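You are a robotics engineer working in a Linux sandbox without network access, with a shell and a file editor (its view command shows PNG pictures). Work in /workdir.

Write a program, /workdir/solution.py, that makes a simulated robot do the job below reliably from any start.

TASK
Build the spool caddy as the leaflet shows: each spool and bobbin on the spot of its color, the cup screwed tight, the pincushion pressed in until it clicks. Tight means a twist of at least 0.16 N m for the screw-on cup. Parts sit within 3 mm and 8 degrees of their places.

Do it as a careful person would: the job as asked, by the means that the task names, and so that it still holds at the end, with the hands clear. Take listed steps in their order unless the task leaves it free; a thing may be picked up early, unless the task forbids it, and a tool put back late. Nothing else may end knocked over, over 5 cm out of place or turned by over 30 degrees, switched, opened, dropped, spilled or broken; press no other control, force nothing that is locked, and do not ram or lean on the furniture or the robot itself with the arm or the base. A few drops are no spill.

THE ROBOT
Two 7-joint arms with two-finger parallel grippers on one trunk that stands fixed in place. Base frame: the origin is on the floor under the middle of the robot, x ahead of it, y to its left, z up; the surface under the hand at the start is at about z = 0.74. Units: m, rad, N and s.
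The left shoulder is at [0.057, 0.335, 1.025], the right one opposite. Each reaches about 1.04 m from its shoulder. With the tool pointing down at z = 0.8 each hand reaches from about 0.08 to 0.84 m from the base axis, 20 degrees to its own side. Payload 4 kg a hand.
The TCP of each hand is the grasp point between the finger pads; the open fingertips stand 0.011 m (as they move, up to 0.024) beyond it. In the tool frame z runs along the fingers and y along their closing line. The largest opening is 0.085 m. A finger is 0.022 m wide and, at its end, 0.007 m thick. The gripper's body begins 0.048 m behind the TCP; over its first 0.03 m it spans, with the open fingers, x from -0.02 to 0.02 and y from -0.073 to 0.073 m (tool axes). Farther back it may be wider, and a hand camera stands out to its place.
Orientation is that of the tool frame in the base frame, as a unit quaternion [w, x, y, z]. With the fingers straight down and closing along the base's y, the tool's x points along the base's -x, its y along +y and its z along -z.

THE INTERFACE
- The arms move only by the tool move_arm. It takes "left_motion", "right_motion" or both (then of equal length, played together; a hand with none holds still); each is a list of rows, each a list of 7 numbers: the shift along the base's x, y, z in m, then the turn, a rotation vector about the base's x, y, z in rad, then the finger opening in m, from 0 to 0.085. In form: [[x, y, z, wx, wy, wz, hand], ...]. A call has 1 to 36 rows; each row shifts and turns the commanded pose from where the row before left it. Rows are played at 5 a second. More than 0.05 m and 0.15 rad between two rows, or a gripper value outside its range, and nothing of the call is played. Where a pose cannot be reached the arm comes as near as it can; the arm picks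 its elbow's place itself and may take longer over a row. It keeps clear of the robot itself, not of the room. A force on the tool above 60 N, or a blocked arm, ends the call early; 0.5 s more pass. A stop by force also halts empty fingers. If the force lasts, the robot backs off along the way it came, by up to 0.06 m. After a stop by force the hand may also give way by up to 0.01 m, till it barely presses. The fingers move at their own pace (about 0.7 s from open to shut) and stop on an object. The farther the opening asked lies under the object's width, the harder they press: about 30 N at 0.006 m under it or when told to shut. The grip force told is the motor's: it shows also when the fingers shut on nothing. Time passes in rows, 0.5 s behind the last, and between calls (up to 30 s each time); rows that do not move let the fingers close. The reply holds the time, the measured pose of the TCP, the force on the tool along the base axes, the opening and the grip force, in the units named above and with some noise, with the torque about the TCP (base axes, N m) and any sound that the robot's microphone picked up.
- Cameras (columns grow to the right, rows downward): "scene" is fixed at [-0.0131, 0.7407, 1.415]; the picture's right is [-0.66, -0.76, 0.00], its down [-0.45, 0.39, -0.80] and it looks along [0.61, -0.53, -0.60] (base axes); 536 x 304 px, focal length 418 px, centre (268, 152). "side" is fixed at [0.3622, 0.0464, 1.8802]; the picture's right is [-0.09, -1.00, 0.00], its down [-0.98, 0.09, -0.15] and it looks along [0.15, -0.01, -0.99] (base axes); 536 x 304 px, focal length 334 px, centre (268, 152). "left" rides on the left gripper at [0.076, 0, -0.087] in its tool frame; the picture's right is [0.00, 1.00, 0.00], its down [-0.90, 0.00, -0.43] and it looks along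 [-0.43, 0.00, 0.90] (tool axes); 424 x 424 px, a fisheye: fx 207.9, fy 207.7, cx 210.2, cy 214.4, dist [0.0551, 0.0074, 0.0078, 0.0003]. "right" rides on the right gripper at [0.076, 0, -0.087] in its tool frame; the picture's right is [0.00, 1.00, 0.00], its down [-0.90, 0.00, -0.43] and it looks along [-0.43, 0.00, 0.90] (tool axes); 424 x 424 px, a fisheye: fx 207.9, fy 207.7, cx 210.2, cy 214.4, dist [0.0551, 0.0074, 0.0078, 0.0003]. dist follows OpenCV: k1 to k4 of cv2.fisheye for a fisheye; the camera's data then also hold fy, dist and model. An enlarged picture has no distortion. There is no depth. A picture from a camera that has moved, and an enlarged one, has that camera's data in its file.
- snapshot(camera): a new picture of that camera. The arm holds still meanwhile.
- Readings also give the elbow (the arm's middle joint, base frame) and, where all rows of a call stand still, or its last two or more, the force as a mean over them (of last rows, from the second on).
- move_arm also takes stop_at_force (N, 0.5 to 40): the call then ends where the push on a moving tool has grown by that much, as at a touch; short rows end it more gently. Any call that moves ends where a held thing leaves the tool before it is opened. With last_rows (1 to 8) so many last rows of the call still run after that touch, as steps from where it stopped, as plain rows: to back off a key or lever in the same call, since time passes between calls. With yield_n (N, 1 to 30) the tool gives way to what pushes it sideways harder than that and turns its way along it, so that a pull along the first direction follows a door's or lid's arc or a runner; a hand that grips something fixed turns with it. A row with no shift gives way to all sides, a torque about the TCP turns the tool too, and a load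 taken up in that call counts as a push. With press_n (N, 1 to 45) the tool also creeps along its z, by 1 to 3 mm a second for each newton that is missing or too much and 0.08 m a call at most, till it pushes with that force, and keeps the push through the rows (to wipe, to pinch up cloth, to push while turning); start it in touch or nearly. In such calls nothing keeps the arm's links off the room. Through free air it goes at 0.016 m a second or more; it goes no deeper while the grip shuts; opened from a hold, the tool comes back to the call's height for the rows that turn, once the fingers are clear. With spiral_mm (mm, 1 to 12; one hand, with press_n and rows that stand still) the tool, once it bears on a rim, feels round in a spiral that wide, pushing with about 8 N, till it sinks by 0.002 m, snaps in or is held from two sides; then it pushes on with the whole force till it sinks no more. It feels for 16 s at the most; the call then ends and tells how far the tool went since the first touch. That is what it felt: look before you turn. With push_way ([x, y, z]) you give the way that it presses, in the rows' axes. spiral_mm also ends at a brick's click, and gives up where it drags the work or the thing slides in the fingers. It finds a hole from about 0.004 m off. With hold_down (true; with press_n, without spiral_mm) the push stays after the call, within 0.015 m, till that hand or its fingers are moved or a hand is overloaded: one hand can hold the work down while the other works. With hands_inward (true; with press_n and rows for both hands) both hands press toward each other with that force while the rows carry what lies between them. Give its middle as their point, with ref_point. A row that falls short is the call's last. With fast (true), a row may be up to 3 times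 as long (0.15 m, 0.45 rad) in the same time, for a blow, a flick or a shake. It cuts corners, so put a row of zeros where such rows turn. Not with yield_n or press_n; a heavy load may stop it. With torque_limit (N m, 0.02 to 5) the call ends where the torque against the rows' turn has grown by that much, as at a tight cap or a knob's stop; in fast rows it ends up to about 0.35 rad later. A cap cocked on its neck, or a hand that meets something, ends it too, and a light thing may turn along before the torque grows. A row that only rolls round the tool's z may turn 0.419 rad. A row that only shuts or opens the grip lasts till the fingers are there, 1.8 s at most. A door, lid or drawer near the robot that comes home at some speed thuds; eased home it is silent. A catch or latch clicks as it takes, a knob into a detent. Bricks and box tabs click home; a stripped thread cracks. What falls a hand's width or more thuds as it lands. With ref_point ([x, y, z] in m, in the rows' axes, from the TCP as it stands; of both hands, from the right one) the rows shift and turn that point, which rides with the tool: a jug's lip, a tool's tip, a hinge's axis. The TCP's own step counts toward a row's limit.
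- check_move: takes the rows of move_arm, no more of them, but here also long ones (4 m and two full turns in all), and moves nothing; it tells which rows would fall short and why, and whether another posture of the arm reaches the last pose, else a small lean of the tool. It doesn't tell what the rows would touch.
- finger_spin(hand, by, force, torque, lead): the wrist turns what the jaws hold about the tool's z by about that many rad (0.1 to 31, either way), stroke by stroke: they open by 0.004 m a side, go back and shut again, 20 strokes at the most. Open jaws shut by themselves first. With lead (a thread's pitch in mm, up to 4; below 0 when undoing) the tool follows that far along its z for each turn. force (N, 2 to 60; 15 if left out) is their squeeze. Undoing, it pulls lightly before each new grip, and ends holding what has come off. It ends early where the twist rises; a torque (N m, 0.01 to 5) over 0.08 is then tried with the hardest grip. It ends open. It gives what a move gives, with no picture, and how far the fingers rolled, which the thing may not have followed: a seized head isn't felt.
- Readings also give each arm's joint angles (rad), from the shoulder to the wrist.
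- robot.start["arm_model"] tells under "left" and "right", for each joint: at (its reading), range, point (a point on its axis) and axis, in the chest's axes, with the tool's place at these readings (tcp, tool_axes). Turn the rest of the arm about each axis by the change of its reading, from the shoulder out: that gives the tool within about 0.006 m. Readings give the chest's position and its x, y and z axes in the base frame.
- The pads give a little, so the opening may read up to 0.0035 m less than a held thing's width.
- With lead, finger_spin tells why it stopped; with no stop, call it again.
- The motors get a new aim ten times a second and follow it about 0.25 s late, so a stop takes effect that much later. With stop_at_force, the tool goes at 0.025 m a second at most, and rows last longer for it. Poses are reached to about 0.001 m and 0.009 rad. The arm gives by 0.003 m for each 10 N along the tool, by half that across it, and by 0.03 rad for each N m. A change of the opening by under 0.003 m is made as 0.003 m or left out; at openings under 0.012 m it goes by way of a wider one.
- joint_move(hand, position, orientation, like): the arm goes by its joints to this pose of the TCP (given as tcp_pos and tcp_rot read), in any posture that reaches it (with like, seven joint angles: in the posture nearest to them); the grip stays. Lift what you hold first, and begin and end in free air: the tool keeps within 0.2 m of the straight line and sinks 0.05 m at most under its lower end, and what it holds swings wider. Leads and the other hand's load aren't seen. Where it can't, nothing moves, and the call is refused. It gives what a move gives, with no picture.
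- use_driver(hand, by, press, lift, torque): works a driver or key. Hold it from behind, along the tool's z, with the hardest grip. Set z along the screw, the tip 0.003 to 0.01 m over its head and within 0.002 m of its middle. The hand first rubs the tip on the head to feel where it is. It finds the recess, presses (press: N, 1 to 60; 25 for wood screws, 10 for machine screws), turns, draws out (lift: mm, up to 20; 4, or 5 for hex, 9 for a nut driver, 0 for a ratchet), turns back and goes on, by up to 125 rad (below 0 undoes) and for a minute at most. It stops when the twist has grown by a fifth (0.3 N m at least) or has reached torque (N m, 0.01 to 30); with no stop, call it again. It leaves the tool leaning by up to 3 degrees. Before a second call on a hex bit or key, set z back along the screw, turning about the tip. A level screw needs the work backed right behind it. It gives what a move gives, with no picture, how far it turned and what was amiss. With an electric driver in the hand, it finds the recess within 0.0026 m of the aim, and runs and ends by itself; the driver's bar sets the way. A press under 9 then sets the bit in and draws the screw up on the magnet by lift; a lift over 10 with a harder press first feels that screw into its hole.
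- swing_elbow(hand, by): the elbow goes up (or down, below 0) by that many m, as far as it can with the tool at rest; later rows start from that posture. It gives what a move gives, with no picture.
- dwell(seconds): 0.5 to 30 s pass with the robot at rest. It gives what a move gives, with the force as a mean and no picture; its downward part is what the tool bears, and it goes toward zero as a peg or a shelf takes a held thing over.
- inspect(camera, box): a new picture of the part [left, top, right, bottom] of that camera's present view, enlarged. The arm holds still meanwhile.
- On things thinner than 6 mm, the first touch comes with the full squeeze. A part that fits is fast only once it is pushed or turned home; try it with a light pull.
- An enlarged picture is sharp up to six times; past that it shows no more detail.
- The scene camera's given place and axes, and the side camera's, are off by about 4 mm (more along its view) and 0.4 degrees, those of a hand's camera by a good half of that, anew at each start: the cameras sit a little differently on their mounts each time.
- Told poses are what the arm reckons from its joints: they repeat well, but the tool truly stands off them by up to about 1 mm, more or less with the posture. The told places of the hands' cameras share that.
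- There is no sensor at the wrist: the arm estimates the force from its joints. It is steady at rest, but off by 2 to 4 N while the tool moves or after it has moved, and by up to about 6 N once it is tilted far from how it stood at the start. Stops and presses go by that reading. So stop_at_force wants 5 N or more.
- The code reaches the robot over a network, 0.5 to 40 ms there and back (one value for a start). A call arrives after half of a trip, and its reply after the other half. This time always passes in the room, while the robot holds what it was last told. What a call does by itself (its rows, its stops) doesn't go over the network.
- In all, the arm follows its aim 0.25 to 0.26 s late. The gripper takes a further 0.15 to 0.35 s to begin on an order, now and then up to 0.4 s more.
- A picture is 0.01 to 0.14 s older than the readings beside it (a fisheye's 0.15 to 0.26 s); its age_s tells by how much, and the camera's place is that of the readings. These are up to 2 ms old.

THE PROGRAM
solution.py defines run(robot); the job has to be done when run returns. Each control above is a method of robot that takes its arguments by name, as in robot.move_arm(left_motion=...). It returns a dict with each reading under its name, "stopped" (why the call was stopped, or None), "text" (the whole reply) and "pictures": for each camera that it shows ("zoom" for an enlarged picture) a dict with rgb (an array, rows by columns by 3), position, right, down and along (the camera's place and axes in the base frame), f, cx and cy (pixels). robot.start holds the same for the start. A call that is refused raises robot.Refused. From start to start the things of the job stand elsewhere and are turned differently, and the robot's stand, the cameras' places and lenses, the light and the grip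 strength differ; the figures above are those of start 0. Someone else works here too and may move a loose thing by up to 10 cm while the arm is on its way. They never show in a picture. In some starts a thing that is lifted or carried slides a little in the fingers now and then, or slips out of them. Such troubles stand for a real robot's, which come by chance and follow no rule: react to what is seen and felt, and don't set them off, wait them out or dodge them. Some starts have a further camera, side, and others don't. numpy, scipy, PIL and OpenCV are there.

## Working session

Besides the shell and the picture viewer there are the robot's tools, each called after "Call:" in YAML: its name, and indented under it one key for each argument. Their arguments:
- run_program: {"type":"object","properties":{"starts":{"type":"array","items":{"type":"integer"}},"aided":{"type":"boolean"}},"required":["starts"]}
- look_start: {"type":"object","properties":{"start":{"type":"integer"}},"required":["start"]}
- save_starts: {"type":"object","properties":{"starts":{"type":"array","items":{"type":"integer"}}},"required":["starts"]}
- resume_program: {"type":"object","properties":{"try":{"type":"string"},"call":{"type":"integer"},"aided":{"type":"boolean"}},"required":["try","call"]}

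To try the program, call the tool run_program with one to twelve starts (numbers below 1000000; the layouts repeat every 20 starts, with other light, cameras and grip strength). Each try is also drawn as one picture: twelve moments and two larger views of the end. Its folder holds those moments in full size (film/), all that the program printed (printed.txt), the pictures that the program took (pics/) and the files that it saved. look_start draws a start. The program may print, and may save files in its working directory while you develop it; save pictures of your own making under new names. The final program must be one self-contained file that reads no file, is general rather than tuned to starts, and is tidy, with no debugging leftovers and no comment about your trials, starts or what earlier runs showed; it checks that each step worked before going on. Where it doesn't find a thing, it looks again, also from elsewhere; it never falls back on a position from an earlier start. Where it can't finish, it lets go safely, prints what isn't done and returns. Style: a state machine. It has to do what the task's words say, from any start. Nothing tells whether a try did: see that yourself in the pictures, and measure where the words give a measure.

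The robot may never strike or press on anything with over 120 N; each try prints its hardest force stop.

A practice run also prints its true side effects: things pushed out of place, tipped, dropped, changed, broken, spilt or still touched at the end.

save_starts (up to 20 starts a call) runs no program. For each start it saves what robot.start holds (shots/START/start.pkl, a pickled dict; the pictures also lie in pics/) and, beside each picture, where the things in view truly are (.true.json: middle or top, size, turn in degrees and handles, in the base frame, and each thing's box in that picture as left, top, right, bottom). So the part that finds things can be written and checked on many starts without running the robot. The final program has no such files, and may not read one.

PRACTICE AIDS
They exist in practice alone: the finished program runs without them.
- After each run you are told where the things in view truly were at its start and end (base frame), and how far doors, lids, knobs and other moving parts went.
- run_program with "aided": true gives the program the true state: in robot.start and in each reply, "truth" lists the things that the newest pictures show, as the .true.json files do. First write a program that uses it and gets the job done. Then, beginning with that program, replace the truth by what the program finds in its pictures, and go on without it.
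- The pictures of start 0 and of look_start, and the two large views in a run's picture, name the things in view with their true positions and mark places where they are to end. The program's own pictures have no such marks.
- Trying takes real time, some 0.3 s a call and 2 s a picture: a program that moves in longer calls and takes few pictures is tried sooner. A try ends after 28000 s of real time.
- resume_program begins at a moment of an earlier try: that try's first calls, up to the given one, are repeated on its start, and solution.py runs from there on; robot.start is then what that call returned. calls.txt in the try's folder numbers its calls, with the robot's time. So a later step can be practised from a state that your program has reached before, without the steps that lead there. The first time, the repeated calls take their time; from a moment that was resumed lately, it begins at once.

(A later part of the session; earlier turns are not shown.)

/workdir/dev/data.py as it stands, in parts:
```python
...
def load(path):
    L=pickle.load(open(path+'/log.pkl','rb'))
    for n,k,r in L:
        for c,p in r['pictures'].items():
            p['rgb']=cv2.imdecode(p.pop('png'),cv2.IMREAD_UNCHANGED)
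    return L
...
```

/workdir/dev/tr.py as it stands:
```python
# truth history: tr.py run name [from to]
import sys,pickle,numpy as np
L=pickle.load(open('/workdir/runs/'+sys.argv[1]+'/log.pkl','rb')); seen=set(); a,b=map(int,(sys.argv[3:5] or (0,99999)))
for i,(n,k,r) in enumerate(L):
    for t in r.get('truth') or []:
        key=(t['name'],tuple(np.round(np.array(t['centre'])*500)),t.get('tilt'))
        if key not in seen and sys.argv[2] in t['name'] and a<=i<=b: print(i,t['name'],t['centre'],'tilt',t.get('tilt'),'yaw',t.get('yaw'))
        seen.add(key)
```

```bash
cd /workdir && grep -E "#(421|429|430|436) " runs/028_start226/log.txt | sed 's/.* q\[[^]]*\]//' | cut -c1-400; python3 dev/tr.py 028_start226 cushion 400 999; for r in 220 221 223 224 225 227 228 229; do awk '/^== press/{f=1} f' runs/028_start$r/log.txt | grep snap | sed 's/ q\[[^]]*\]//' | cut -c1-130; done
```

```text
 stopped in row 5 (left hand): the force on the tool changed by as much as was asked; the commanded pose now lies on the row's line, as far along as the tool got 
 stopped in row 5 (left hand): the force on the tool changed by as much as was asked; the commanded pose now lies on the row's line, as far along as the tool got 
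 stopped in row 2 (left hand): it sank and bears again, or is held from two sides; the commanded pose is now the measured one snap
  
409 caddy pincushion [0.365, 0.319, 0.759] tilt 0 yaw -74.0
414 caddy pincushion [0.365, 0.319, 0.829] tilt 0 yaw -75.0
415 caddy pincushion [0.611, -0.113, 0.985] tilt 0 yaw 23.0
  #445 move_arm l n=2  t=836.0 p[0.6555, 0.0988, 0.9606] F[-6.2, -0.7, 17.1] Tz0.36 op0.0 g22.8  snap
  #466 move_arm l n=2  t=882.2 p[0.6718, 0.1402, 0.9606] F[-7.2, 2.6, 18.4] Tz0.03 op0.0 g17.8  snap
  #444 move_arm r n=2  t=831.2 p[0.6231, 0.0283, 0.9601] F[-5.6, -3.4, 18.8] Tz-0.1 op0.0 g17.6  snap
  #443 move_arm l n=2  t=834.1 p[0.68, 0.1479, 0.9607] F[-8.2, 5.0, 21.6] Tz0.26 op0.0 g27.8  snap
  #470 move_arm l n=2  t=875.4 p[0.6285, -0.0206, 0.9597] F[-4.8, 2.3, 21.1] Tz0.1 op0.0 g24.9  snap
  #474 move_arm l n=2  t=876.4 p[0.7143, 0.0792, 0.9607] F[-5.4, 4.8, 20.7] Tz-0.02 op0.0 g31.6  snap
  #442 move_arm l n=2  t=827.7 p[0.603, 0.0025, 0.96] F[-5.8, 1.9, 20.7] Tz0.32 op0.0 g32.7  snap
  #512 move_arm l n=2  t=945.8 p[0.6438, -0.0144, 0.9609] F[-4.4, 2.4, 20.6] Tz0.13 op0.0 g35.2  snap
```

View /workdir/runs/028_start226/film.png

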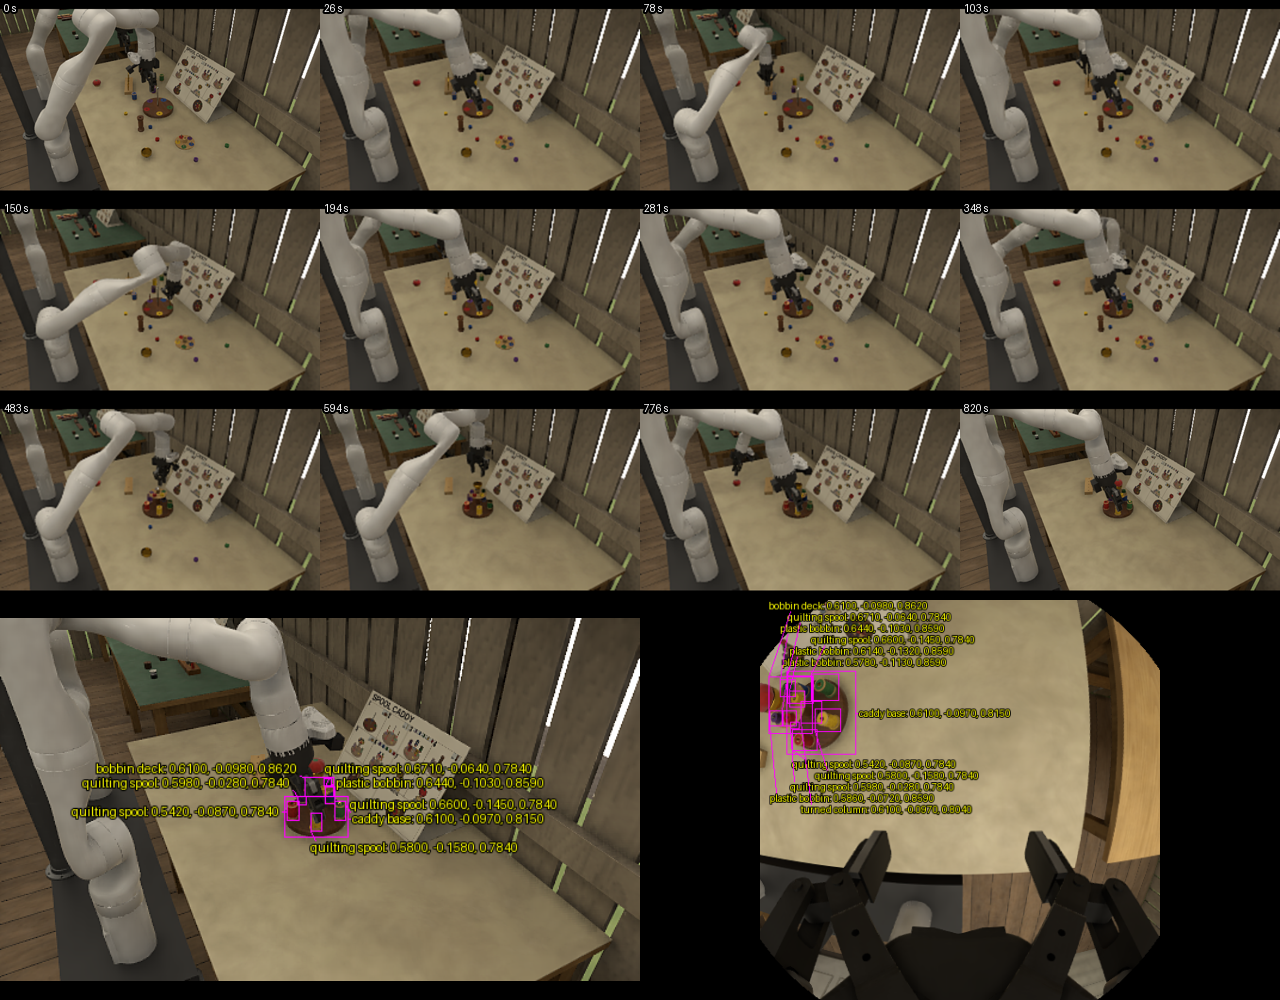

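```bash
cd /workdir && for r in runs/028_*/ runs/027_*/; do echo -n "$(basename $r) "; grep -A3 "^== check pincushion" $r/log.txt | grep " M " | sed 's/.*at=\([^]]*\]\).*/\1/' | tr '\n' ' '; grep -A9 "^== insert pincushion" $r/log.txt | grep " R " | tr '\n' ' '; grep "^== insert pincushion" $r/log.txt | awk '{printf "%s ", $NF}'; awk '/^== press/{f=1} f' $r/log.txt | sed -n 3p | sed 's/.* p\(\[[^]]*\]\) F\(\[[^]]*\]\).*/\1 \2/'; done; python3 - <<'E'
import pickle
L=pickle.load(open('/workdir/runs/028_start226/log.pkl','rb'))
print(L[430][2]['text'][:900])
E
```

```text
028_start220 [0.6538, 0.0987, 0.8984]     R pincushion dz=[0.5, -0.4, 2.0] tilt=0.25 [0.656, 0.0989, 0.9619] [-2.1, -1.6, 3.6]
028_start221 [0.6708, 0.1394, 0.8986]     R pincushion dz=[0.2, -0.5, 2.6] tilt=0.27 tilt=0.27 [0.6721, 0.1399, 0.9621] [-0.2, -0.3, 1.2]
028_start222 [0.6262, -0.0419, 0.8983]     R pincushion dz=[0.4, 0.1, 2.0] tilt=0.25 [0.6277, -0.0439, 0.9615] [-0.1, -0.2, 4.0]
028_start223 [0.62, 0.0255, 0.8986]     R pincushion dz=[-0.4, -0.2, 1.3] tilt=0.13 [0.6231, 0.0285, 0.9613] [-0.8, -1.0, 4.4]
028_start224 [0.6818, 0.1409, 0.8984]     R pincushion dz=[0.0, -0.4, 1.3] tilt=0.55 [0.6804, 0.1476, 0.9621] [-0.4, 0.9, -0.2]
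028_start225 [0.627, -0.0192, 0.8985]     R pincushion dz=[-0.1, -0.1, 2.7] tilt=0.25 tilt=0.25 [0.6288, -0.0207, 0.9611] [-0.4, -0.6, 5.6]
028_start226 [0.6092, -0.0978, 0.8978]     R pincushion dz=[0.4, 1.7, 2.0] tilt=-0.39 tilt=-0.39 [0.6088, -0.0959, 0.9616] [-0.6, 2.9, 4.8]
028_start227 [0.7133, 0.0803, 0.8984]     R pincushion dz=[0.1, -0.1, 2.0] tilt=0.25 [0.7148, 0.0792, 0.9623] [-1.0, 2.6, 6.2]
028_start228 [0.5985, 0.005, 0.8988]     R pincushion dz=[-0.2, 0.3, 2.2] tilt=0.14 [0.6028, 0.0024, 0.9612] [-0.8, -1.0, 6.0]
028_start229 [0.6425, -0.0143, 0.8985]     R pincushion dz=[-0.5, -0.1, 2.8] tilt=0.26 tilt=0.25 [0.644, -0.0149, 0.9622] [-0.4, 0.4, 6.8]
027_start109 [0.6452, -0.0122, 0.8983]     R pincushion dz=[-0.1, -0.4, 1.9] tilt=0.25 tilt=0.24 [0.6474, -0.0125, 0.9626] [-0.7, 0.5, 5.4]
027_start203 [0.6199, 0.0264, 0.8986]     R pincushion dz=[0.1, -0.0, 1.9] tilt=0.13 [0.624, 0.0288, 0.9616] [-0.4, -0.5, 5.1]
027_start214 [0.652, -0.0303, 0.8984]     R pincushion dz=[-0.4, 0.0, 2.5] tilt=0.25 [0.6545, -0.0299, 0.9613] [2.2, 1.5, 4.9]
time: 804.4
left_tcp_pos: [0.6089, -0.0962, 0.9338]
left_tcp_rot: [0.149, 0.657, 0.727, -0.132]
left_contact_force: [-2.0, 1.3, 0.7]
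left_mean force: [-2.89, 3.27, 5.88]
left_wrist_torque: [-0.3, -0.27, 0.24]
left_opening: 0.0519
left_grip_force: 36.5
left_joint angles: [0.723, 0.867, 0.483, 1.018, -0.768, 1.192, -1.855]
left_elbow: [0.306, 0.1211, 1.2949]
right_tcp_pos: [0.4205, -0.4504, 1.0799]
right_tcp_rot: [-0.001, 0.992, -0.002, 0.125]
right_contact_force: [1.6, -0.7, -0.8]
right_mean force: [1.47, -1.13, -0.61]
right_wrist_torque: [0.18, 0.06, 0.01]
right_opening: 0.0849
right_grip_force: 0.0
right_joint angles: [-1.114, 0.028, -0.719, 1.761, -0.089, 1.131, 0.422]
right_elbow: [0.0571, -0.3401, 1.446]
left joints allow a turn about the tool's z of: [5.585, -1.222]
the left tool went since the first touch: [-0.0004, 0.0013, -0.0077]
chest position: [-0.0, 0.0001, 1.0248]
chest axes
```

Call:
run_program:
  starts: [230,231,232,233,234,235,236,237,238,239]
  aided: true

```text
start 230: the program ran to its end; ended at 910 s after 494 calls; force stops 0; side effects: none; picture: runs/029_start230/film.png
truly, at the start (base frame, m): caddy base middle [0.725, 0.009, 0.815], turned -175.0 degrees; spool pin middle [0.584, 0.263, 0.778], turned -107.0 degrees; quilting spool middle [0.589, 0.364, 0.762], turned 152.0 degrees; plastic bobbin middle [0.479, -0.153, 0.746], turned -84.0 degrees; spool pin middle [0.574, 0.229, 0.778], turned -107.0 degrees; quilting spool middle [0.687, 0.369, 0.762], turned 106.0 degrees; plastic bobbin middle [0.678, -0.375, 0.746], turned -11.0 degrees; spool pin middle [0.563, 0.194, 0.778], turned -107.0 degrees; quilting spool middle [0.67, 0.297, 0.762], turned -110.0 degrees; plastic bobbin middle [0.921, -0.328, 0.746], turned -95.0 degrees; spool pin middle [0.553, 0.16, 0.778], turned -107.0 degrees; quilting spool middle [0.727, 0.203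, 0.762], turned 1.0 degrees; plastic bobbin middle [0.507, -0.333, 0.746], turned 10.0 degrees; spool pin middle [0.543, 0.125, 0.778], turned -107.0 degrees; quilting spool middle [0.552, 0.047, 0.762], turned 114.0 degrees; plastic bobbin middle [0.777, -0.376, 0.746], turned -17.0 degrees
truly, at the end (base frame, m): caddy base middle [0.726, 0.009, 0.815], turned -176.0 degrees; spool pin middle [0.79, 0.035, 0.78], turned -25.0 degrees; quilting spool middle [0.721, 0.078, 0.784], turned -167.0 degrees; plastic bobbin middle [0.703, 0.035, 0.859], turned -151.0 degrees; quilting spool middle [0.659, 0.025, 0.784], turned 131.0 degrees; plastic bobbin middle [0.694, -0.005, 0.859], turned -52.0 degrees; quilting spool middle [0.69, -0.05, 0.784], turned -39.0 degrees; plastic bobbin middle [0.729, -0.026, 0.859], turned -47.0 degrees; quilting spool middle [0.77, -0.044, 0.784], turned 31.0 degrees; plastic bobbin middle [0.76, 0.001, 0.859], turned 130.0 degrees; spool pin middle [0.689, -0.051, 0.78], turned -137.0 degrees; quilting spool middle [0.79, 0.035, 0.784], turned 44.0 degrees; plastic bobbin middle [0.744, 0.039, 0.859], turned -6.0 degrees; turned column middle [0.726, 0.009, 0.804], turned -55.0 degrees; bobbin deck middle [0.726, 0.008, 0.862], turned -175.0 degrees; screw-on cup middle [0.726, 0.009, 0.892], turned -22.0 degrees
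The caddy is built.

start 231: the program ran to its end; ended at 960 s after 506 calls; force stops 0; side effects: none; picture: runs/029_start231/film.png
truly, at the start (base frame, m): caddy base middle [0.642, 0.104, 0.815], turned -176.0 degrees; spool pin middle [0.66, 0.386, 0.778], turned -95.0 degrees; quilting spool middle [0.5, 0.011, 0.762], turned 2.0 degrees; plastic bobbin middle [0.774, -0.185, 0.746], turned 154.0 degrees; spool pin middle [0.657, 0.35, 0.778], turned -95.0 degrees; quilting spool middle [0.48, 0.133, 0.762], turned -33.0 degrees; plastic bobbin middle [0.466, -0.043, 0.746], turned 161.0 degrees; spool pin middle [0.654, 0.314, 0.778], turned -95.0 degrees; quilting spool middle [0.579, 0.492, 0.762], turned 65.0 degrees; plastic bobbin middle [0.527, -0.072, 0.746], turned 55.0 degrees; spool pin middle [0.651, 0.278, 0.778], turned -95.0 degrees; quilting spool middle [0.738, 0.379, 0.762], turned -108.0 degrees; plastic bobbin middle [0.472, -0.135, 0.746], turned -34.0 degrees; spool pin middle [0.648, 0.242, 0.778], turned -95.0 degrees; quilting spool middle [0.455, 0.469, 0.762], turned 106.0 degrees; plastic bobbin middle [0.568, -0.208, 0.746], turned 123.0 degrees
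truly, at the end (base frame, m): caddy base middle [0.642, 0.105, 0.815], turned -179.0 degrees; spool pin middle [0.684, 0.049, 0.78], turned -54.0 degrees; quilting spool middle [0.642, 0.175, 0.784], turned 4.0 degrees; plastic bobbin middle [0.622, 0.133, 0.859], turned 49.0 degrees; spool pin middle [0.707, 0.127, 0.78], turned -39.0 degrees; quilting spool middle [0.576, 0.126, 0.784], turned -20.0 degrees; plastic bobbin middle [0.61, 0.094, 0.859], turned -126.0 degrees; spool pin middle [0.577, 0.126, 0.78], turned -69.0 degrees; quilting spool middle [0.602, 0.048, 0.784], turned 62.0 degrees; plastic bobbin middle [0.643, 0.071, 0.859], turned 52.0 degrees; quilting spool middle [0.684, 0.049, 0.784], turned -130.0 degrees; plastic bobbin middle [0.676, 0.094, 0.859], turned -105.0 degrees; spool pin middle [0.602, 0.049, 0.78], turned -94.0 degrees; quilting spool middle [0.708, 0.127, 0.784], turned 178.0 degrees; plastic bobbin middle [0.663, 0.133, 0.859], turned -137.0 degrees; turned column middle [0.642, 0.105, 0.804], turned -136.0 degrees
grip (blue bobbin): the fingers did not close on the blue bobbin
aim (pincushion): the left arm stopped in row 7 (left hand): the held thing left the tool
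The caddy is built.

start 232: the program ran to its end; ended at 880 s after 485 calls; force stops 0; side effects: none; picture: runs/029_start232/film.png
truly, at the start (base frame, m): caddy base middle [0.684, -0.046, 0.815], turned 86.0 degrees; spool pin middle [0.602, 0.275, 0.778], turned -93.0 degrees; quilting spool middle [0.672, 0.25, 0.762], turned 97.0 degrees; plastic bobbin middle [0.529, 0.024, 0.746], turned 91.0 degrees; spool pin middle [0.6, 0.239, 0.778], turned -93.0 degrees; quilting spool middle [0.709, 0.34, 0.762], turned -57.0 degrees; plastic bobbin middle [0.803, -0.42, 0.746], turned 34.0 degrees; spool pin middle [0.598, 0.203, 0.778], turned -93.0 degrees; quilting spool middle [0.483, 0.074, 0.762], turned -93.0 degrees; plastic bobbin middle [0.55, -0.172, 0.746], turned -178.0 degrees; spool pin middle [0.596, 0.167, 0.778], turned -93.0 degrees; quilting spool middle [0.463, 0.152, 0.762], turned 115.0 degrees; plastic bobbin middle [0.395, -0.294, 0.746], turned -117.0 degrees; spool pin middle [0.593, 0.131, 0.778], turned -93.0 degrees; quilting spool middle [0.676, 0.162, 0.762], turned 44.0 degrees; plastic bobbin middle [0.653, -0.349, 0.746], turned 98.0 degrees
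truly, at the end (base frame, m): caddy base middle [0.684, -0.044, 0.815], turned 80.0 degrees; spool pin middle [0.752, -0.057, 0.78], turned -46.0 degrees; quilting spool middle [0.752, -0.058, 0.784], turned 146.0 degrees; plastic bobbin middle [0.716, -0.031, 0.859], turned 170.0 degrees; spool pin middle [0.693, -0.113, 0.78], turned -82.0 degrees; quilting spool middle [0.718, 0.016, 0.784], turned -30.0 degrees; plastic bobbin middle [0.681, -0.011, 0.859], turned 106.0 degrees; spool pin middle [0.717, 0.016, 0.78], turned -26.0 degrees; quilting spool middle [0.637, 0.005, 0.784], turned -106.0 degrees; plastic bobbin middle [0.65, -0.037, 0.859], turned -78.0 degrees; spool pin middle [0.622, -0.074, 0.78], turned -25.0 degrees; quilting spool middle [0.622, -0.075, 0.784], turned 112.0 degrees; plastic bobbin middle [0.667, -0.075, 0.859], turned 134.0 degrees; spool pin middle [0.637, 0.006, 0.78], turned -98.0 degrees; quilting spool middle [0.694, -0.113, 0.784], turned 73.0 degrees; plastic bobbin middle [0.708, -0.071, 0.859], turned 179.0 degrees
grip (blue spool): the fingers did not close on the blue spool
The caddy is built.

start 233: the program ran to its end; ended at 861 s after 455 calls; force stops 0; side effects: none; picture: runs/029_start233/film.png
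truly, at the start (base frame, m): caddy base middle [0.475, -0.041, 0.815], turned -71.0 degrees; spool pin middle [0.528, 0.275, 0.778], turned -86.0 degrees; quilting spool middle [0.615, 0.291, 0.762], turned 133.0 degrees; plastic bobbin middle [0.557, -0.251, 0.746], turned 119.0 degrees; spool pin middle [0.53, 0.239, 0.778], turned -86.0 degrees; quilting spool middle [0.797, 0.399, 0.762], turned -157.0 degrees; plastic bobbin middle [0.637, -0.012, 0.746], turned -41.0 degrees; spool pin middle [0.533, 0.203, 0.778], turned -86.0 degrees; quilting spool middle [0.692, -0.017, 0.762], turned -95.0 degrees; plastic bobbin middle [0.855, -0.347, 0.746], turned 51.0 degrees; spool pin middle [0.535, 0.167, 0.778], turned -86.0 degrees; quilting spool middle [0.721, 0.249, 0.762], turned 30.0 degrees; plastic bobbin middle [0.401, -0.282, 0.746], turned -37.0 degrees; spool pin middle [0.537, 0.131, 0.778], turned -86.0 degrees; quilting spool middle [0.658, 0.222, 0.762], turned 95.0 degrees; plastic bobbin middle [0.611, -0.298, 0.746], turned 169.0 degrees
truly, at the end (base frame, m): caddy base middle [0.476, -0.04, 0.815], turned -72.0 degrees; quilting spool middle [0.41, -0.06, 0.784], turned 105.0 degrees; plastic bobbin middle [0.455, -0.068, 0.859], turned 157.0 degrees; spool pin middle [0.41, -0.061, 0.78], turned -64.0 degrees; quilting spool middle [0.475, -0.11, 0.784], turned -128.0 degrees; plastic bobbin middle [0.496, -0.068, 0.859], turned -46.0 degrees; quilting spool middle [0.543, -0.062, 0.784], turned 12.0 degrees; plastic bobbin middle [0.509, -0.029, 0.859], turned 53.0 degrees; quilting spool middle [0.517, 0.016, 0.784], turned 30.0 degrees; plastic bobbin middle [0.476, -0.005, 0.859], turned -46.0 degrees; quilting spool middle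 [0.436, 0.016, 0.784], turned 94.0 degrees; plastic bobbin middle [0.443, -0.029, 0.859], turned 148.0 degrees; turned column middle [0.476, -0.04, 0.804], turned -83.0 degrees; bobbin deck middle [0.476, -0.04, 0.862], turned -73.0 degrees; screw-on cup middle [0.476, -0.04, 0.892], turned 107.0 degrees; caddy pincushion middle [0.476, -0.04, 0.916], turned -138.0 degrees
aim (deck): the right arm stopped in row 5 (right hand): the held thing left the tool
The caddy is built.

start 234: the program ran to its end; ended at 1100 s after 635 calls; force stops 0; side effects: none; picture: runs/029_start234/film.png
truly, at the start (base frame, m): caddy base middle [0.655, -0.03, 0.815], turned -90.0 degrees; spool pin middle [0.605, 0.282, 0.778], turned -90.0 degrees; quilting spool middle [0.741, 0.346, 0.762], turned -83.0 degrees; plastic bobbin middle [0.511, -0.027, 0.746], turned -111.0 degrees; spool pin middle [0.605, 0.246, 0.778], turned -90.0 degrees; quilting spool middle [0.635, 0.512, 0.762], turned 117.0 degrees; plastic bobbin middle [0.711, 0.091, 0.746], turned -123.0 degrees; spool pin middle [0.605, 0.21, 0.778], turned -90.0 degrees; quilting spool middle [0.725, 0.229, 0.762], turned -152.0 degrees; plastic bobbin middle [0.637, -0.446, 0.746], turned -158.0 degrees; spool pin middle [0.605, 0.174, 0.778], turned -90.0 degrees; quilting spool middle [0.734, 0.139, 0.762], turned -88.0 degrees; plastic bobbin middle [0.817, -0.257, 0.746], turned 39.0 degrees; spool pin middle [0.605, 0.138, 0.778], turned -90.0 degrees; quilting spool middle [0.482, 0.143, 0.762], turned 116.0 degrees; plastic bobbin middle [0.721, -0.343, 0.746], turned 144.0 degrees
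truly, at the end (base frame, m): caddy base middle [0.655, -0.03, 0.815], turned -90.0 degrees; quilting spool middle [0.586, -0.029, 0.784], turned -55.0 degrees; plastic bobbin middle [0.627, -0.051, 0.859], turned -112.0 degrees; spool pin middle [0.634, -0.096, 0.78], turned 24.0 degrees; quilting spool middle [0.633, -0.095, 0.784], turned 118.0 degrees; plastic bobbin middle [0.666, -0.063, 0.859], turned -112.0 degrees; quilting spool middle [0.71, -0.07, 0.784], turned 155.0 degrees; plastic bobbin middle [0.69, -0.03, 0.859], turned 131.0 degrees; spool pin middle [0.634, 0.036, 0.78], turned -47.0 degrees; quilting spool middle [0.71, 0.01, 0.784], turned -126.0 degrees; plastic bobbin middle [0.667, 0.003, 0.859], turned 72.0 degrees; quilting spool middle [0.634, 0.036, 0.784], turned 116.0 degrees; plastic bobbin middle [0.627, -0.009, 0.859], turned 162.0 degrees; turned column middle [0.655, -0.03, 0.804], turned 142.0 degrees; bobbin deck middle [0.655, -0.03, 0.862], turned -90.0 degrees; screw-on cup middle [0.655, -0.03, 0.892], turned -124.0 degrees
check (pin): the pin does not show where it was expected
check (pin): the pin does not show where it was expected
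The caddy is built.

start 235: the program ran to its end; ended at 886 s after 467 calls; force stops 0; side effects: none; picture: runs/029_start235/film.png
truly, at the start (base frame, m): caddy base middle [0.663, -0.121, 0.815], turned -90.0 degrees; spool pin middle [0.538, 0.154, 0.778], turned -52.0 degrees; quilting spool middle [0.477, -0.029, 0.762], turned 10.0 degrees; plastic bobbin middle [0.434, -0.403, 0.746], turned -136.0 degrees; spool pin middle [0.56, 0.126, 0.778], turned -52.0 degrees; quilting spool middle [0.894, 0.191, 0.762], turned 150.0 degrees; plastic bobbin middle [0.693, 0.05, 0.746], turned 46.0 degrees; spool pin middle [0.582, 0.097, 0.778], turned -52.0 degrees; quilting spool middle [0.467, 0.264, 0.762], turned -47.0 degrees; plastic bobbin middle [0.58, -0.278, 0.746], turned 84.0 degrees; spool pin middle [0.604, 0.069, 0.778], turned -52.0 degrees; quilting spool middle [0.732, 0.29, 0.762], turned -127.0 degrees; plastic bobbin middle [0.527, -0.099, 0.746], turned 164.0 degrees; spool pin middle [0.626, 0.04, 0.778], turned -52.0 degrees; quilting spool middle [0.639, 0.292, 0.762], turned -139.0 degrees; plastic bobbin middle [0.664, -0.512, 0.746], turned 108.0 degrees
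truly, at the end (base frame, m): caddy base middle [0.662, -0.121, 0.815], turned -95.0 degrees; spool pin middle [0.722, -0.085, 0.78], turned -54.0 degrees; quilting spool middle [0.594, -0.115, 0.784], turned 3.0 degrees; plastic bobbin middle [0.633, -0.139, 0.859], turned -115.0 degrees; quilting spool middle [0.636, -0.185, 0.784], turned -165.0 degrees; plastic bobbin middle [0.671, -0.154, 0.859], turned -52.0 degrees; quilting spool middle [0.715, -0.166, 0.784], turned -93.0 degrees; plastic bobbin middle [0.697, -0.123, 0.859], turned -28.0 degrees; spool pin middle [0.636, -0.184, 0.78], turned -10.0 degrees; quilting spool middle [0.722, -0.086, 0.784], turned -118.0 degrees; plastic bobbin middle [0.676, -0.088, 0.859], turned 105.0 degrees; quilting spool middle [0.648, -0.054, 0.784], turned -70.0 degrees; plastic bobbin middle [0.636, -0.098, 0.859], turned 95.0 degrees; turned column middle [0.663, -0.121, 0.804], turned 156.0 degrees; bobbin deck middle [0.663, -0.121, 0.862], turned -94.0 degrees; screw-on cup middle [0.662, -0.121, 0.892], turned 73.0 degrees
grip (red spool): the fingers did not close on the red spool
insert (blue spool): the left arm fell short of its pose
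The caddy is built.

start 236: the program ran to its end; ended at 808 s after 434 calls; force stops 0; side effects: none; picture: runs/029_start236/film.png
truly, at the start (base frame, m): caddy base middle [0.544, -0.007, 0.815], turned 86.0 degrees; spool pin middle [0.659, 0.31, 0.778], turned -86.0 degrees; quilting spool middle [0.917, 0.333, 0.762], turned -146.0 degrees; plastic bobbin middle [0.718, -0.387, 0.746], turned 109.0 degrees; spool pin middle [0.662, 0.274, 0.778], turned -86.0 degrees; quilting spool middle [0.587, 0.157, 0.762], turned -100.0 degrees; plastic bobbin middle [0.486, -0.146, 0.746], turned 140.0 degrees; spool pin middle [0.665, 0.238, 0.778], turned -86.0 degrees; quilting spool middle [0.574, 0.33, 0.762], turned -15.0 degrees; plastic bobbin middle [0.884, -0.458, 0.746], turned -132.0 degrees; spool pin middle [0.667, 0.202, 0.778], turned -86.0 degrees; quilting spool middle [0.792, 0.374, 0.762], turned -150.0 degrees; plastic bobbin middle [0.554, -0.317, 0.746], turned -110.0 degrees; spool pin middle [0.67, 0.166, 0.778], turned -86.0 degrees; quilting spool middle [0.787, -0.02, 0.762], turned 37.0 degrees; plastic bobbin middle [0.684, -0.066, 0.746], turned 62.0 degrees
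truly, at the end (base frame, m): caddy base middle [0.544, -0.007, 0.815], turned 86.0 degrees; quilting spool middle [0.613, -0.011, 0.784], turned 116.0 degrees; plastic bobbin middle [0.573, 0.011, 0.859], turned 132.0 degrees; quilting spool middle [0.57, 0.056, 0.784], turned -100.0 degrees; plastic bobbin middle [0.536, 0.027, 0.859], turned 140.0 degrees; quilting spool middle [0.491, 0.037, 0.784], turned 1.0 degrees; plastic bobbin middle [0.509, -0.005, 0.859], turned -123.0 degrees; spool pin middle [0.485, -0.044, 0.78], turned -47.0 degrees; quilting spool middle [0.485, -0.045, 0.784], turned -102.0 degrees; plastic bobbin middle [0.53, -0.04, 0.859], turned -33.0 degrees; spool pin middle [0.57, 0.057, 0.78], turned -74.0 degrees; quilting spool middle [0.561, -0.075, 0.784], turned 114.0 degrees; plastic bobbin middle [0.571, -0.029, 0.859], turned 33.0 degrees; turned column middle [0.544, -0.007, 0.804], turned -179.0 degrees; bobbin deck middle [0.544, -0.007, 0.862], turned 86.0 degrees; screw-on cup middle [0.544, -0.007, 0.892], turned -46.0 degrees
The caddy is built.

start 237: the program ran to its end; ended at 1031 s after 536 calls; force stops 0; side effects: none; picture: runs/029_start237/film.png
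truly, at the start (base frame, m): caddy base middle [0.441, -0.019, 0.815], turned 30.0 degrees; spool pin middle [0.555, 0.309, 0.778], turned -91.0 degrees; quilting spool middle [0.855, 0.319, 0.762], turned 36.0 degrees; plastic bobbin middle [0.511, -0.241, 0.746], turned 80.0 degrees; spool pin middle [0.554, 0.273, 0.778], turned -91.0 degrees; quilting spool middle [0.723, 0.203, 0.762], turned -43.0 degrees; plastic bobbin middle [0.485, -0.296, 0.746], turned -165.0 degrees; spool pin middle [0.553, 0.237, 0.778], turned -91.0 degrees; quilting spool middle [0.629, 0.175, 0.762], turned -89.0 degrees; plastic bobbin middle [0.538, -0.281, 0.746], turned 7.0 degrees; spool pin middle [0.552, 0.201, 0.778], turned -91.0 degrees; quilting spool middle [0.462, 0.164, 0.762], turned -31.0 degrees; plastic bobbin middle [0.49, -0.501, 0.746], turned 0.0 degrees; spool pin middle [0.551, 0.165, 0.778], turned -91.0 degrees; quilting spool middle [0.41, 0.296, 0.762], turned -15.0 degrees; plastic bobbin middle [0.683, -0.289, 0.746], turned 35.0 degrees
truly, at the end (base frame, m): caddy base middle [0.441, -0.018, 0.815], turned 29.0 degrees; spool pin middle [0.378, 0.011, 0.78], turned -90.0 degrees; quilting spool middle [0.475, -0.078, 0.784], turned 73.0 degrees; plastic bobbin middle [0.472, -0.033, 0.859], turned 79.0 degrees; quilting spool middle [0.508, -0.005, 0.784], turned 11.0 degrees; plastic bobbin middle [0.464, 0.007, 0.859], turned -120.0 degrees; quilting spool middle [0.45, 0.05, 0.784], turned -94.0 degrees; plastic bobbin middle [0.424, 0.012, 0.859], turned -23.0 degrees; quilting spool middle [0.378, 0.011, 0.784], turned -38.0 degrees; plastic bobbin middle [0.407, -0.025, 0.859], turned 45.0 degrees; quilting spool middle [0.394, -0.069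, 0.784], turned -8.0 degrees; plastic bobbin middle [0.436, -0.053, 0.859], turned 54.0 degrees; turned column middle [0.441, -0.018, 0.804], turned 50.0 degrees; bobbin deck middle [0.441, -0.018, 0.862], turned 29.0 degrees; screw-on cup middle [0.441, -0.018, 0.892], turned -8.0 degrees; caddy pincushion middle [0.441, -0.018, 0.916], turned 84.0 degrees
aim (column): the right arm stopped in row 15 (right hand): the held thing left the tool
aim (pincushion): the left arm fell short of its pose
aim (pincushion): the left arm fell short of its pose
recover (pincushion): the left arm fell short of its pose
recover (pincushion): the left arm fell short of its pose
recover (pincushion): the left arm fell short of its pose
The caddy is built.

start 238: the program ran to its end; ended at 827 s after 452 calls; force stops 0; side effects: none; picture: runs/029_start238/film.png
truly, at the start (base frame, m): caddy base middle [0.467, -0.232, 0.815], turned -178.0 degrees; spool pin middle [0.57, 0.079, 0.778], turned -83.0 degrees; quilting spool middle [0.711, -0.011, 0.762], turned -97.0 degrees; plastic bobbin middle [0.777, -0.523, 0.746], turned -50.0 degrees; spool pin middle [0.575, 0.043, 0.778], turned -83.0 degrees; quilting spool middle [0.422, 0.076, 0.762], turned 115.0 degrees; plastic bobbin middle [0.564, -0.566, 0.746], turned 9.0 degrees; spool pin middle [0.579, 0.008, 0.778], turned -83.0 degrees; quilting spool middle [0.773, 0.26, 0.762], turned -157.0 degrees; plastic bobbin middle [0.565, -0.402, 0.746], turned -54.0 degrees; spool pin middle [0.583, -0.028, 0.778], turned -83.0 degrees; quilting spool middle [0.702, -0.14, 0.762], turned -100.0 degrees; plastic bobbin middle [0.445, -0.388, 0.746], turned 26.0 degrees; spool pin middle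 [0.587, -0.064, 0.778], turned -83.0 degrees; quilting spool middle [0.487, -0.018, 0.762], turned -108.0 degrees; plastic bobbin middle [0.67, -0.674, 0.746], turned 165.0 degrees
truly, at the end (base frame, m): caddy base middle [0.468, -0.232, 0.815], turned -179.0 degrees; spool pin middle [0.429, -0.289, 0.78], turned -88.0 degrees; quilting spool middle [0.467, -0.162, 0.784], turned 167.0 degrees; plastic bobbin middle [0.447, -0.205, 0.859], turned -96.0 degrees; quilting spool middle [0.402, -0.213, 0.784], turned 104.0 degrees; plastic bobbin middle [0.436, -0.244, 0.859], turned 56.0 degrees; spool pin middle [0.402, -0.213, 0.78], turned -85.0 degrees; quilting spool middle [0.429, -0.288, 0.784], turned 150.0 degrees; plastic bobbin middle [0.469, -0.267, 0.859], turned -55.0 degrees; spool pin middle [0.467, -0.163, 0.78], turned -83.0 degrees; quilting spool middle [0.51, -0.288, 0.784], turned -127.0 degrees; plastic bobbin middle [0.501, -0.242, 0.859], turned 35.0 degrees; spool pin middle [0.533, -0.21, 0.78], turned -122.0 degrees; quilting spool middle [0.534, -0.21, 0.784], turned -105.0 degrees; plastic bobbin middle [0.489, -0.203, 0.859], turned -110.0 degrees; turned column middle [0.469, -0.232, 0.804], turned 20.0 degrees
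grip (yellow spool): the fingers did not close on the yellow spool
The caddy is built.

start 239: the program ran to its end; ended at 824 s after 449 calls; force stops 0; side effects: none; picture: runs/029_start239/film.png
truly, at the start (base frame, m): caddy base middle [0.604, -0.014, 0.815], turned -70.0 degrees; spool pin middle [0.609, 0.283, 0.778], turned -94.0 degrees; quilting spool middle [0.766, 0.418, 0.762], turned -116.0 degrees; plastic bobbin middle [0.608, -0.498, 0.746], turned -28.0 degrees; spool pin middle [0.606, 0.247, 0.778], turned -94.0 degrees; quilting spool middle [0.708, 0.344, 0.762], turned 28.0 degrees; plastic bobbin middle [0.533, -0.217, 0.746], turned -67.0 degrees; spool pin middle [0.604, 0.211, 0.778], turned -94.0 degrees; quilting spool middle [0.676, 0.252, 0.762], turned 28.0 degrees; plastic bobbin middle [0.509, -0.431, 0.746], turned 77.0 degrees; spool pin middle [0.601, 0.175, 0.778], turned -94.0 degrees; quilting spool middle [0.757, 0.278, 0.762], turned -110.0 degrees; plastic bobbin middle [0.617, -0.361, 0.746], turned -71.0 degrees; spool pin middle [0.599, 0.139, 0.778], turned -94.0 degrees; quilting spool middle [0.493, 0.17, 0.762], turned 11.0 degrees; plastic bobbin middle [0.529, -0.286, 0.746], turned -2.0 degrees
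truly, at the end (base frame, m): caddy base middle [0.604, -0.014, 0.815], turned -70.0 degrees; quilting spool middle [0.539, -0.039, 0.784], turned -75.0 degrees; plastic bobbin middle [0.586, -0.043, 0.859], turned 40.0 degrees; quilting spool middle [0.608, -0.083, 0.784], turned 41.0 degrees; plastic bobbin middle [0.626, -0.04, 0.859], turned -69.0 degrees; quilting spool middle [0.671, -0.032, 0.784], turned 73.0 degrees; plastic bobbin middle [0.637, -0.001, 0.859], turned 9.0 degrees; quilting spool middle [0.642, 0.044, 0.784], turned -100.0 degrees; plastic bobbin middle [0.603, 0.022, 0.859], turned -144.0 degrees; spool pin middle [0.539, -0.038, 0.78], turned -58.0 degrees; quilting spool middle [0.561, 0.04, 0.784], turned 31.0 degrees; plastic bobbin middle [0.57, -0.004, 0.859], turned -6.0 degrees; turned column middle [0.605, -0.013, 0.804], turned 37.0 degrees; bobbin deck middle [0.604, -0.013, 0.862], turned -69.0 degrees; screw-on cup middle [0.604, -0.014, 0.892], turned 14.0 degrees; caddy pincushion middle [0.604, -0.014, 0.916], turned 26.0 degrees
The caddy is built.
```

```bash
cd /workdir && python3 dev/judge.py 029 && awk '/^== aim pincushion/{f=1} f' runs/029_start237/log.txt | sed 's/ Tz.*g[0-9.]* q/ q/' | cut -c1-175 | head -60
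```

```text
029_start230 snap ins 20 seek 0 turn 1 screw 1 press 1 setd 0 Fmax 5 twist 20 [0.05, 0.52, 0.4, 0.6]
029_start231 snap ins 19 seek 3 turn 0 screw 1 press 1 setd 1 Fmax 24 twist 13 [-0.09, -0.03, 0.68, 0.71]
029_start232 snap ins 19 seek 1 turn 1 screw 1 press 1 setd 0 Fmax 24 twist 15 [-0.03, 0.01, 0.67, 0.82]
029_start233 thud,snap ins 19 seek 1 turn 0 screw 1 press 1 setd 0 Fmax 19 twist 10 [0.03, 0.1, 0.71, 0.5]
029_start234 snap ins 30 seek 2 turn 0 screw 1 press 1 setd 0 Fmax 22 twist 26 [0.29, 0.2, 0.66, 0.58]
029_start235 snap ins 20 seek 1 turn 0 screw 1 press 1 setd 0 Fmax 20 twist 12 [-0.02, 0.11, 0.43, 1.01]
029_start236 snap ins 19 seek 0 turn 0 screw 1 press 1 setd 0 Fmax 21 twist 10 [-0.05, -0.06, 0.53, 0.58]
029_start237 thud, thud,thud,snap ins 19 seek 4 turn 1 screw 1 press 1 setd 1 Fmax 23 twist 11 [-0.01, 0.24, 0.67, 0.75]
029_start238 snap ins 19 seek 1 turn 0 screw 1 press 1 setd 0 Fmax 23 twist 10 [0.01, 0.1, 0.54, 0.69]
029_start239 snap ins 21 seek 0 turn 0 screw 1 press 1 setd 0 Fmax 19 twist 10 [-0.23, 0.0, 0.48, 1.01]
aim/bobbin 0.77(233) p10 0.79; aim/column 0.66(236) p10 0.68; aim/cup 0.77(231) p10 0.80; aim/deck 0.72(234) p10 0.76; aim/hole 0.66(230) p10 0.92; aim/pin 0.54(234) p10 0.63; aim/pincushion 0.69(237) p10 0.81; aim/rod 0.78(239) p10 0.85; aim/spool 0.77(239) p10 0.81; appr/bobbin 0.74(231) p10 0.80; appr/column 0.79(237) p10 0.85; appr/cup 0.80(231) p10 0.87; appr/deck 0.84(236) p10 0.84; appr/pin 0.74(235) p10 0.78; appr/pincushion 0.71(231) p10 0.75; appr/spool 0.78(235) p10 0.85; cali/base 0.90(230) p10 0.92; chec/bobbin 0.78(231) p10 0.82; chec/column 0.76(231) p10 0.78; chec/cup 0.85(232) p10 0.86; chec/deck 0.89(237) p10 0.90; chec/pin 0.22(234) p10 0.82; chec/pincushion 0.80(231) p10 0.80; chec/spool 0.84(233)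 p10 0.87; scre/cup 0.81(234) p10 0.86; turn/deck 0.88(237) p10 0.89
== aim pincushion left load z=0.8104 tilt=0.00
  #486 move_arm l n=17  t=931.8 p[0.4338, 0.0306, 0.9913] F[-1.0, -0.1, -0.3] q[3.06, -0.92, 1.58, 1.5, 0.92, 1.6, -0.69]  
!! aim (pincushion): the left arm fell short of its pose
== recover pincushion left load z=0.9576 tilt=0.00
  #487 move_arm l n=2  t=933.5 p[0.4343, 0.0314, 0.9915] F[-1.1, -0.4, -0.8] q[3.06, -0.92, 1.58, 1.51, 0.93, 1.59, -0.69]  
  #488 move_arm l n=3  t=936.0 p[0.4345, 0.0325, 1.0252] F[-0.7, -1.0, -0.6] q[3.06, -0.88, 1.55, 1.44, 0.9, 1.66, -0.66]  
  #489 joint_move l n=0 {'position': [0.42, 0.4499, 1.0797], 'orientation': [0.0, 0.992, 0.001, 0.124], 'like': [-0.269, -0.002, 0.136, 1.784, -0.105, 1.133, 0.435]} t=939.5 p
== choose pincushion left load z=1.1523 tilt=0.00
== aim pincushion left load z=1.1523 tilt=0.00
  #490 move_arm l n=11  t=942.2 p[0.4228, 0.0294, 1.0197] F[0.4, 0.0, 0.9] q[3.06, -0.86, 1.57, 1.47, 0.87, 1.62, -0.7]  
!! aim (pincushion): the left arm fell short of its pose
== recover pincushion left load z=0.9860 tilt=0.00
  #491 move_arm l n=2  t=943.1 p[0.4229, 0.0296, 1.0202] F[0.5, -0.1, 0.8] q[3.06, -0.86, 1.57, 1.47, 0.87, 1.62, -0.7]  
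  #492 move_arm l n=1  t=944.6 p[0.4229, 0.0296, 1.0201] F[0.4, -0.1, 0.8] q[3.06, -0.86, 1.57, 1.47, 0.87, 1.62, -0.7]  
  #493 move_arm l n=6  t=945.9 p[0.4225, 0.0303, 1.0481] F[1.2, -0.9, -1.8] q[3.06, -0.79, 1.6, 1.41, 0.81, 1.64, -0.64]  
!! recover (pincushion): the left arm fell short of its pose
== recover pincushion left
  #494 move_arm l n=2  t=946.9 p[0.4225, 0.0305, 1.0481] F[0.9, -0.7, -1.6] q[3.06, -0.78, 1.62, 1.41, 0.79, 1.63, -0.63]  
  #495 move_arm l n=6  t=948.0 p[0.4229, 0.0315, 1.0594] F[0.4, -0.9, -2.0] q[3.07, -0.72, 1.69, 1.38, 0.73, 1.62, -0.57]  
!! recover (pincushion): the left arm fell short of its pose
== recover pincushion left
  #496 move_arm l n=2  t=948.9 p[0.423, 0.0316, 1.0592] F[0.4, -1.2, -1.3] q[3.06, -0.74, 1.67, 1.38, 0.74, 1.62, -0.58]  
  #497 move_arm l n=6  t=950.2 p[0.4246, 0.0333, 1.0807] F[-1.0, -2.2, -0.8] q[3.06, -0.81, 1.5, 1.34, 0.84, 1.74, -0.66]  
!! recover (pincushion): the left arm fell short of its pose
== recover pincushion left
  #498 move_arm l n=2  t=951.1 p[0.4246, 0.0332, 1.0807] F[-1.0, -1.6, -0.2] q[3.06, -0.79, 1.53, 1.34, 0.83, 1.73, -0.65]  
  #499 move_arm l n=2  t=952.1 p[0.4246, 0.0333, 1.0807] F[-0.9, -1.7, -0.2] q[3.06, -0.79, 1.53, 1.34, 0.83, 1.73, -0.65]  
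  #500 joint_move l n=0 {'position': [0.42, 0.4499, 1.0797], 'orientation': [0.0, 0.992, 0.001, 0.124], 'like': [-0.269, -0.002, 0.136, 1.784, -0.105, 1.133, 0.435]} t=961.1 p
== choose pincushion left
== seek pincushion left
  #501 move_arm l n=32  t=968.2 p[0.4512, 0.086, 0.956] F[-0.3, -0.4, 0.2] q[0.29, 0.46, -0.2, 1.6, -0.13, 1.1, 1.63]  
  #502 snapshot {'camera': 'left'}
  #503 move_arm l n=20  t=972.8 p[0.3811, 0.0764, 0.9555] F[0.5, 0.0, 1.1] q[0.56, 0.22, -0.08, 1.95, -0.03, 0.78, 0.21]  
  #504 snapshot {'camera': 'left'}
  #505 move_arm l n=22  t=977.8 p[0.3736, -0.0091, 0.9561] F[-0.8, -2.1, 0.2] q[1.01, 0.44, 0.08, 1.61, 0.18, 1.1, -1.68]  
  #506 snapshot {'camera': 'left'}
    S pincushion 0.89 [0.427, 0.266, 1.2, 2.618]
  #507 move_arm l n=23  t=983.2 p[0.4075, 0.2728, 0.8579] F[0.1, -1.9, -0.3] q[0.31, 0.38, 0.19, 2.1, -0.12, 0.67, 0.28]  
  #508 inspect {'camera': 'left', 'box': [145, 117, 273, 245]}
    M pincushion q=0.54 d=[-0.8, 5.4, 0.0] at=[0.4263, 0.2716, 0.74] ax=[0.0, 0.0, 1.0] dyaw=0.000
    M pincushion q=0.76 d=[2.9, -1.0, -0.6] at=[0.447, 0.2554, 0.7577] ax=[-0.784, 0.474, 0.4] dyaw=-0.020
    M pincushion q=0.52 d=[0.7, -6.1, -0.7] at=[0.4471, 0.2576, 0.7577] ax=[-0.831, 0.381, 0.406] dyaw=-0.291
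    M pincushion q=0.62 d=[6.7, 4.4, -0.7] at=[0.4457, 0.2551, 0.7577] ax=[-0.748, 0.523, 0.409] dyaw=0.297
    M pincushion q=0.79 d=[-0.7, 0.6, -0.3] at=[0.4463, 0.256, 0.7574] ax=[-0.77, 0.463, 0.438] dyaw=0.003
   FOUND pincushion [0.43, 0.266, 0.767] [-0.77, 0.46, 0.44] False
== choose pincushion left
   plan pincushion left [0.431, 0.265, 0.779, -0.541, -0.2] lean 1.12  
== approach pincushion left
  #509 move_arm l n=5  t=991.4 p[0.4312, 0.2648, 0.8485] F[-1.2, -0.7, 0.0] q[0.33, 0.55, 0.16, 1.85, -0.03, 0.94, 0.36]  
  #510 snapshot {'camera': 'left'}
  #511 inspect {'camera': 'left', 'box': [160, 145, 256, 241]}
    M pincushion q=0.73 d=[1.9, -1.1, 1.4] at=[0.4481, 0.255, 0.7588] ax=[-0.792, 0.476, 0.382] dyaw=0.000
== grip pincushion left
  #512 move_arm l n=3  t=992.7 p[0.4325, 0.2647, 0.8484] F[-1.1, -1.0, -0.2] q[0.33, 0.56, 0.16, 1.84, -0.02, 0.94, 0.37]  
  #513 move_arm l n=3 {'stop_at_force': 8} t=996.2 p[0.4324, 0.2646, 0.7786] F[-1.2, -0.5, 1.8] q[0.32, 0.7, 0.14, 1.89, -0.04, 0.75, 0.37]  
  #514 move_arm l n=1  t=998.0 p[0.4324, 0.2645, 0.7788] F[-1.2, -0.4, 1.8] q[0.32, 0.7, 0.14, 1.89, -0.04, 0.75, 0.37]  
  #515 move_arm l n=6  t=999.8 p[0.4324, 0.2648, 0.8489] F[-0.3, -1.2, -0.8] q[0.32, 0.56, 0.15, 1.84, -0.02, 0.94, 0.36]  
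== aim pincushion left load z=0.8281 tilt=-1.38
  #516 move_arm l n=28  t=1006.0 p[0.4447, -0.0066, 0.9916] F[-1.5, 0.7, -0.2] q[0.2, 0.81, 0.17, 1.76, -1.36, 1.62, -0.54]  
  #517 snapshot {'camera': 'left'}
```

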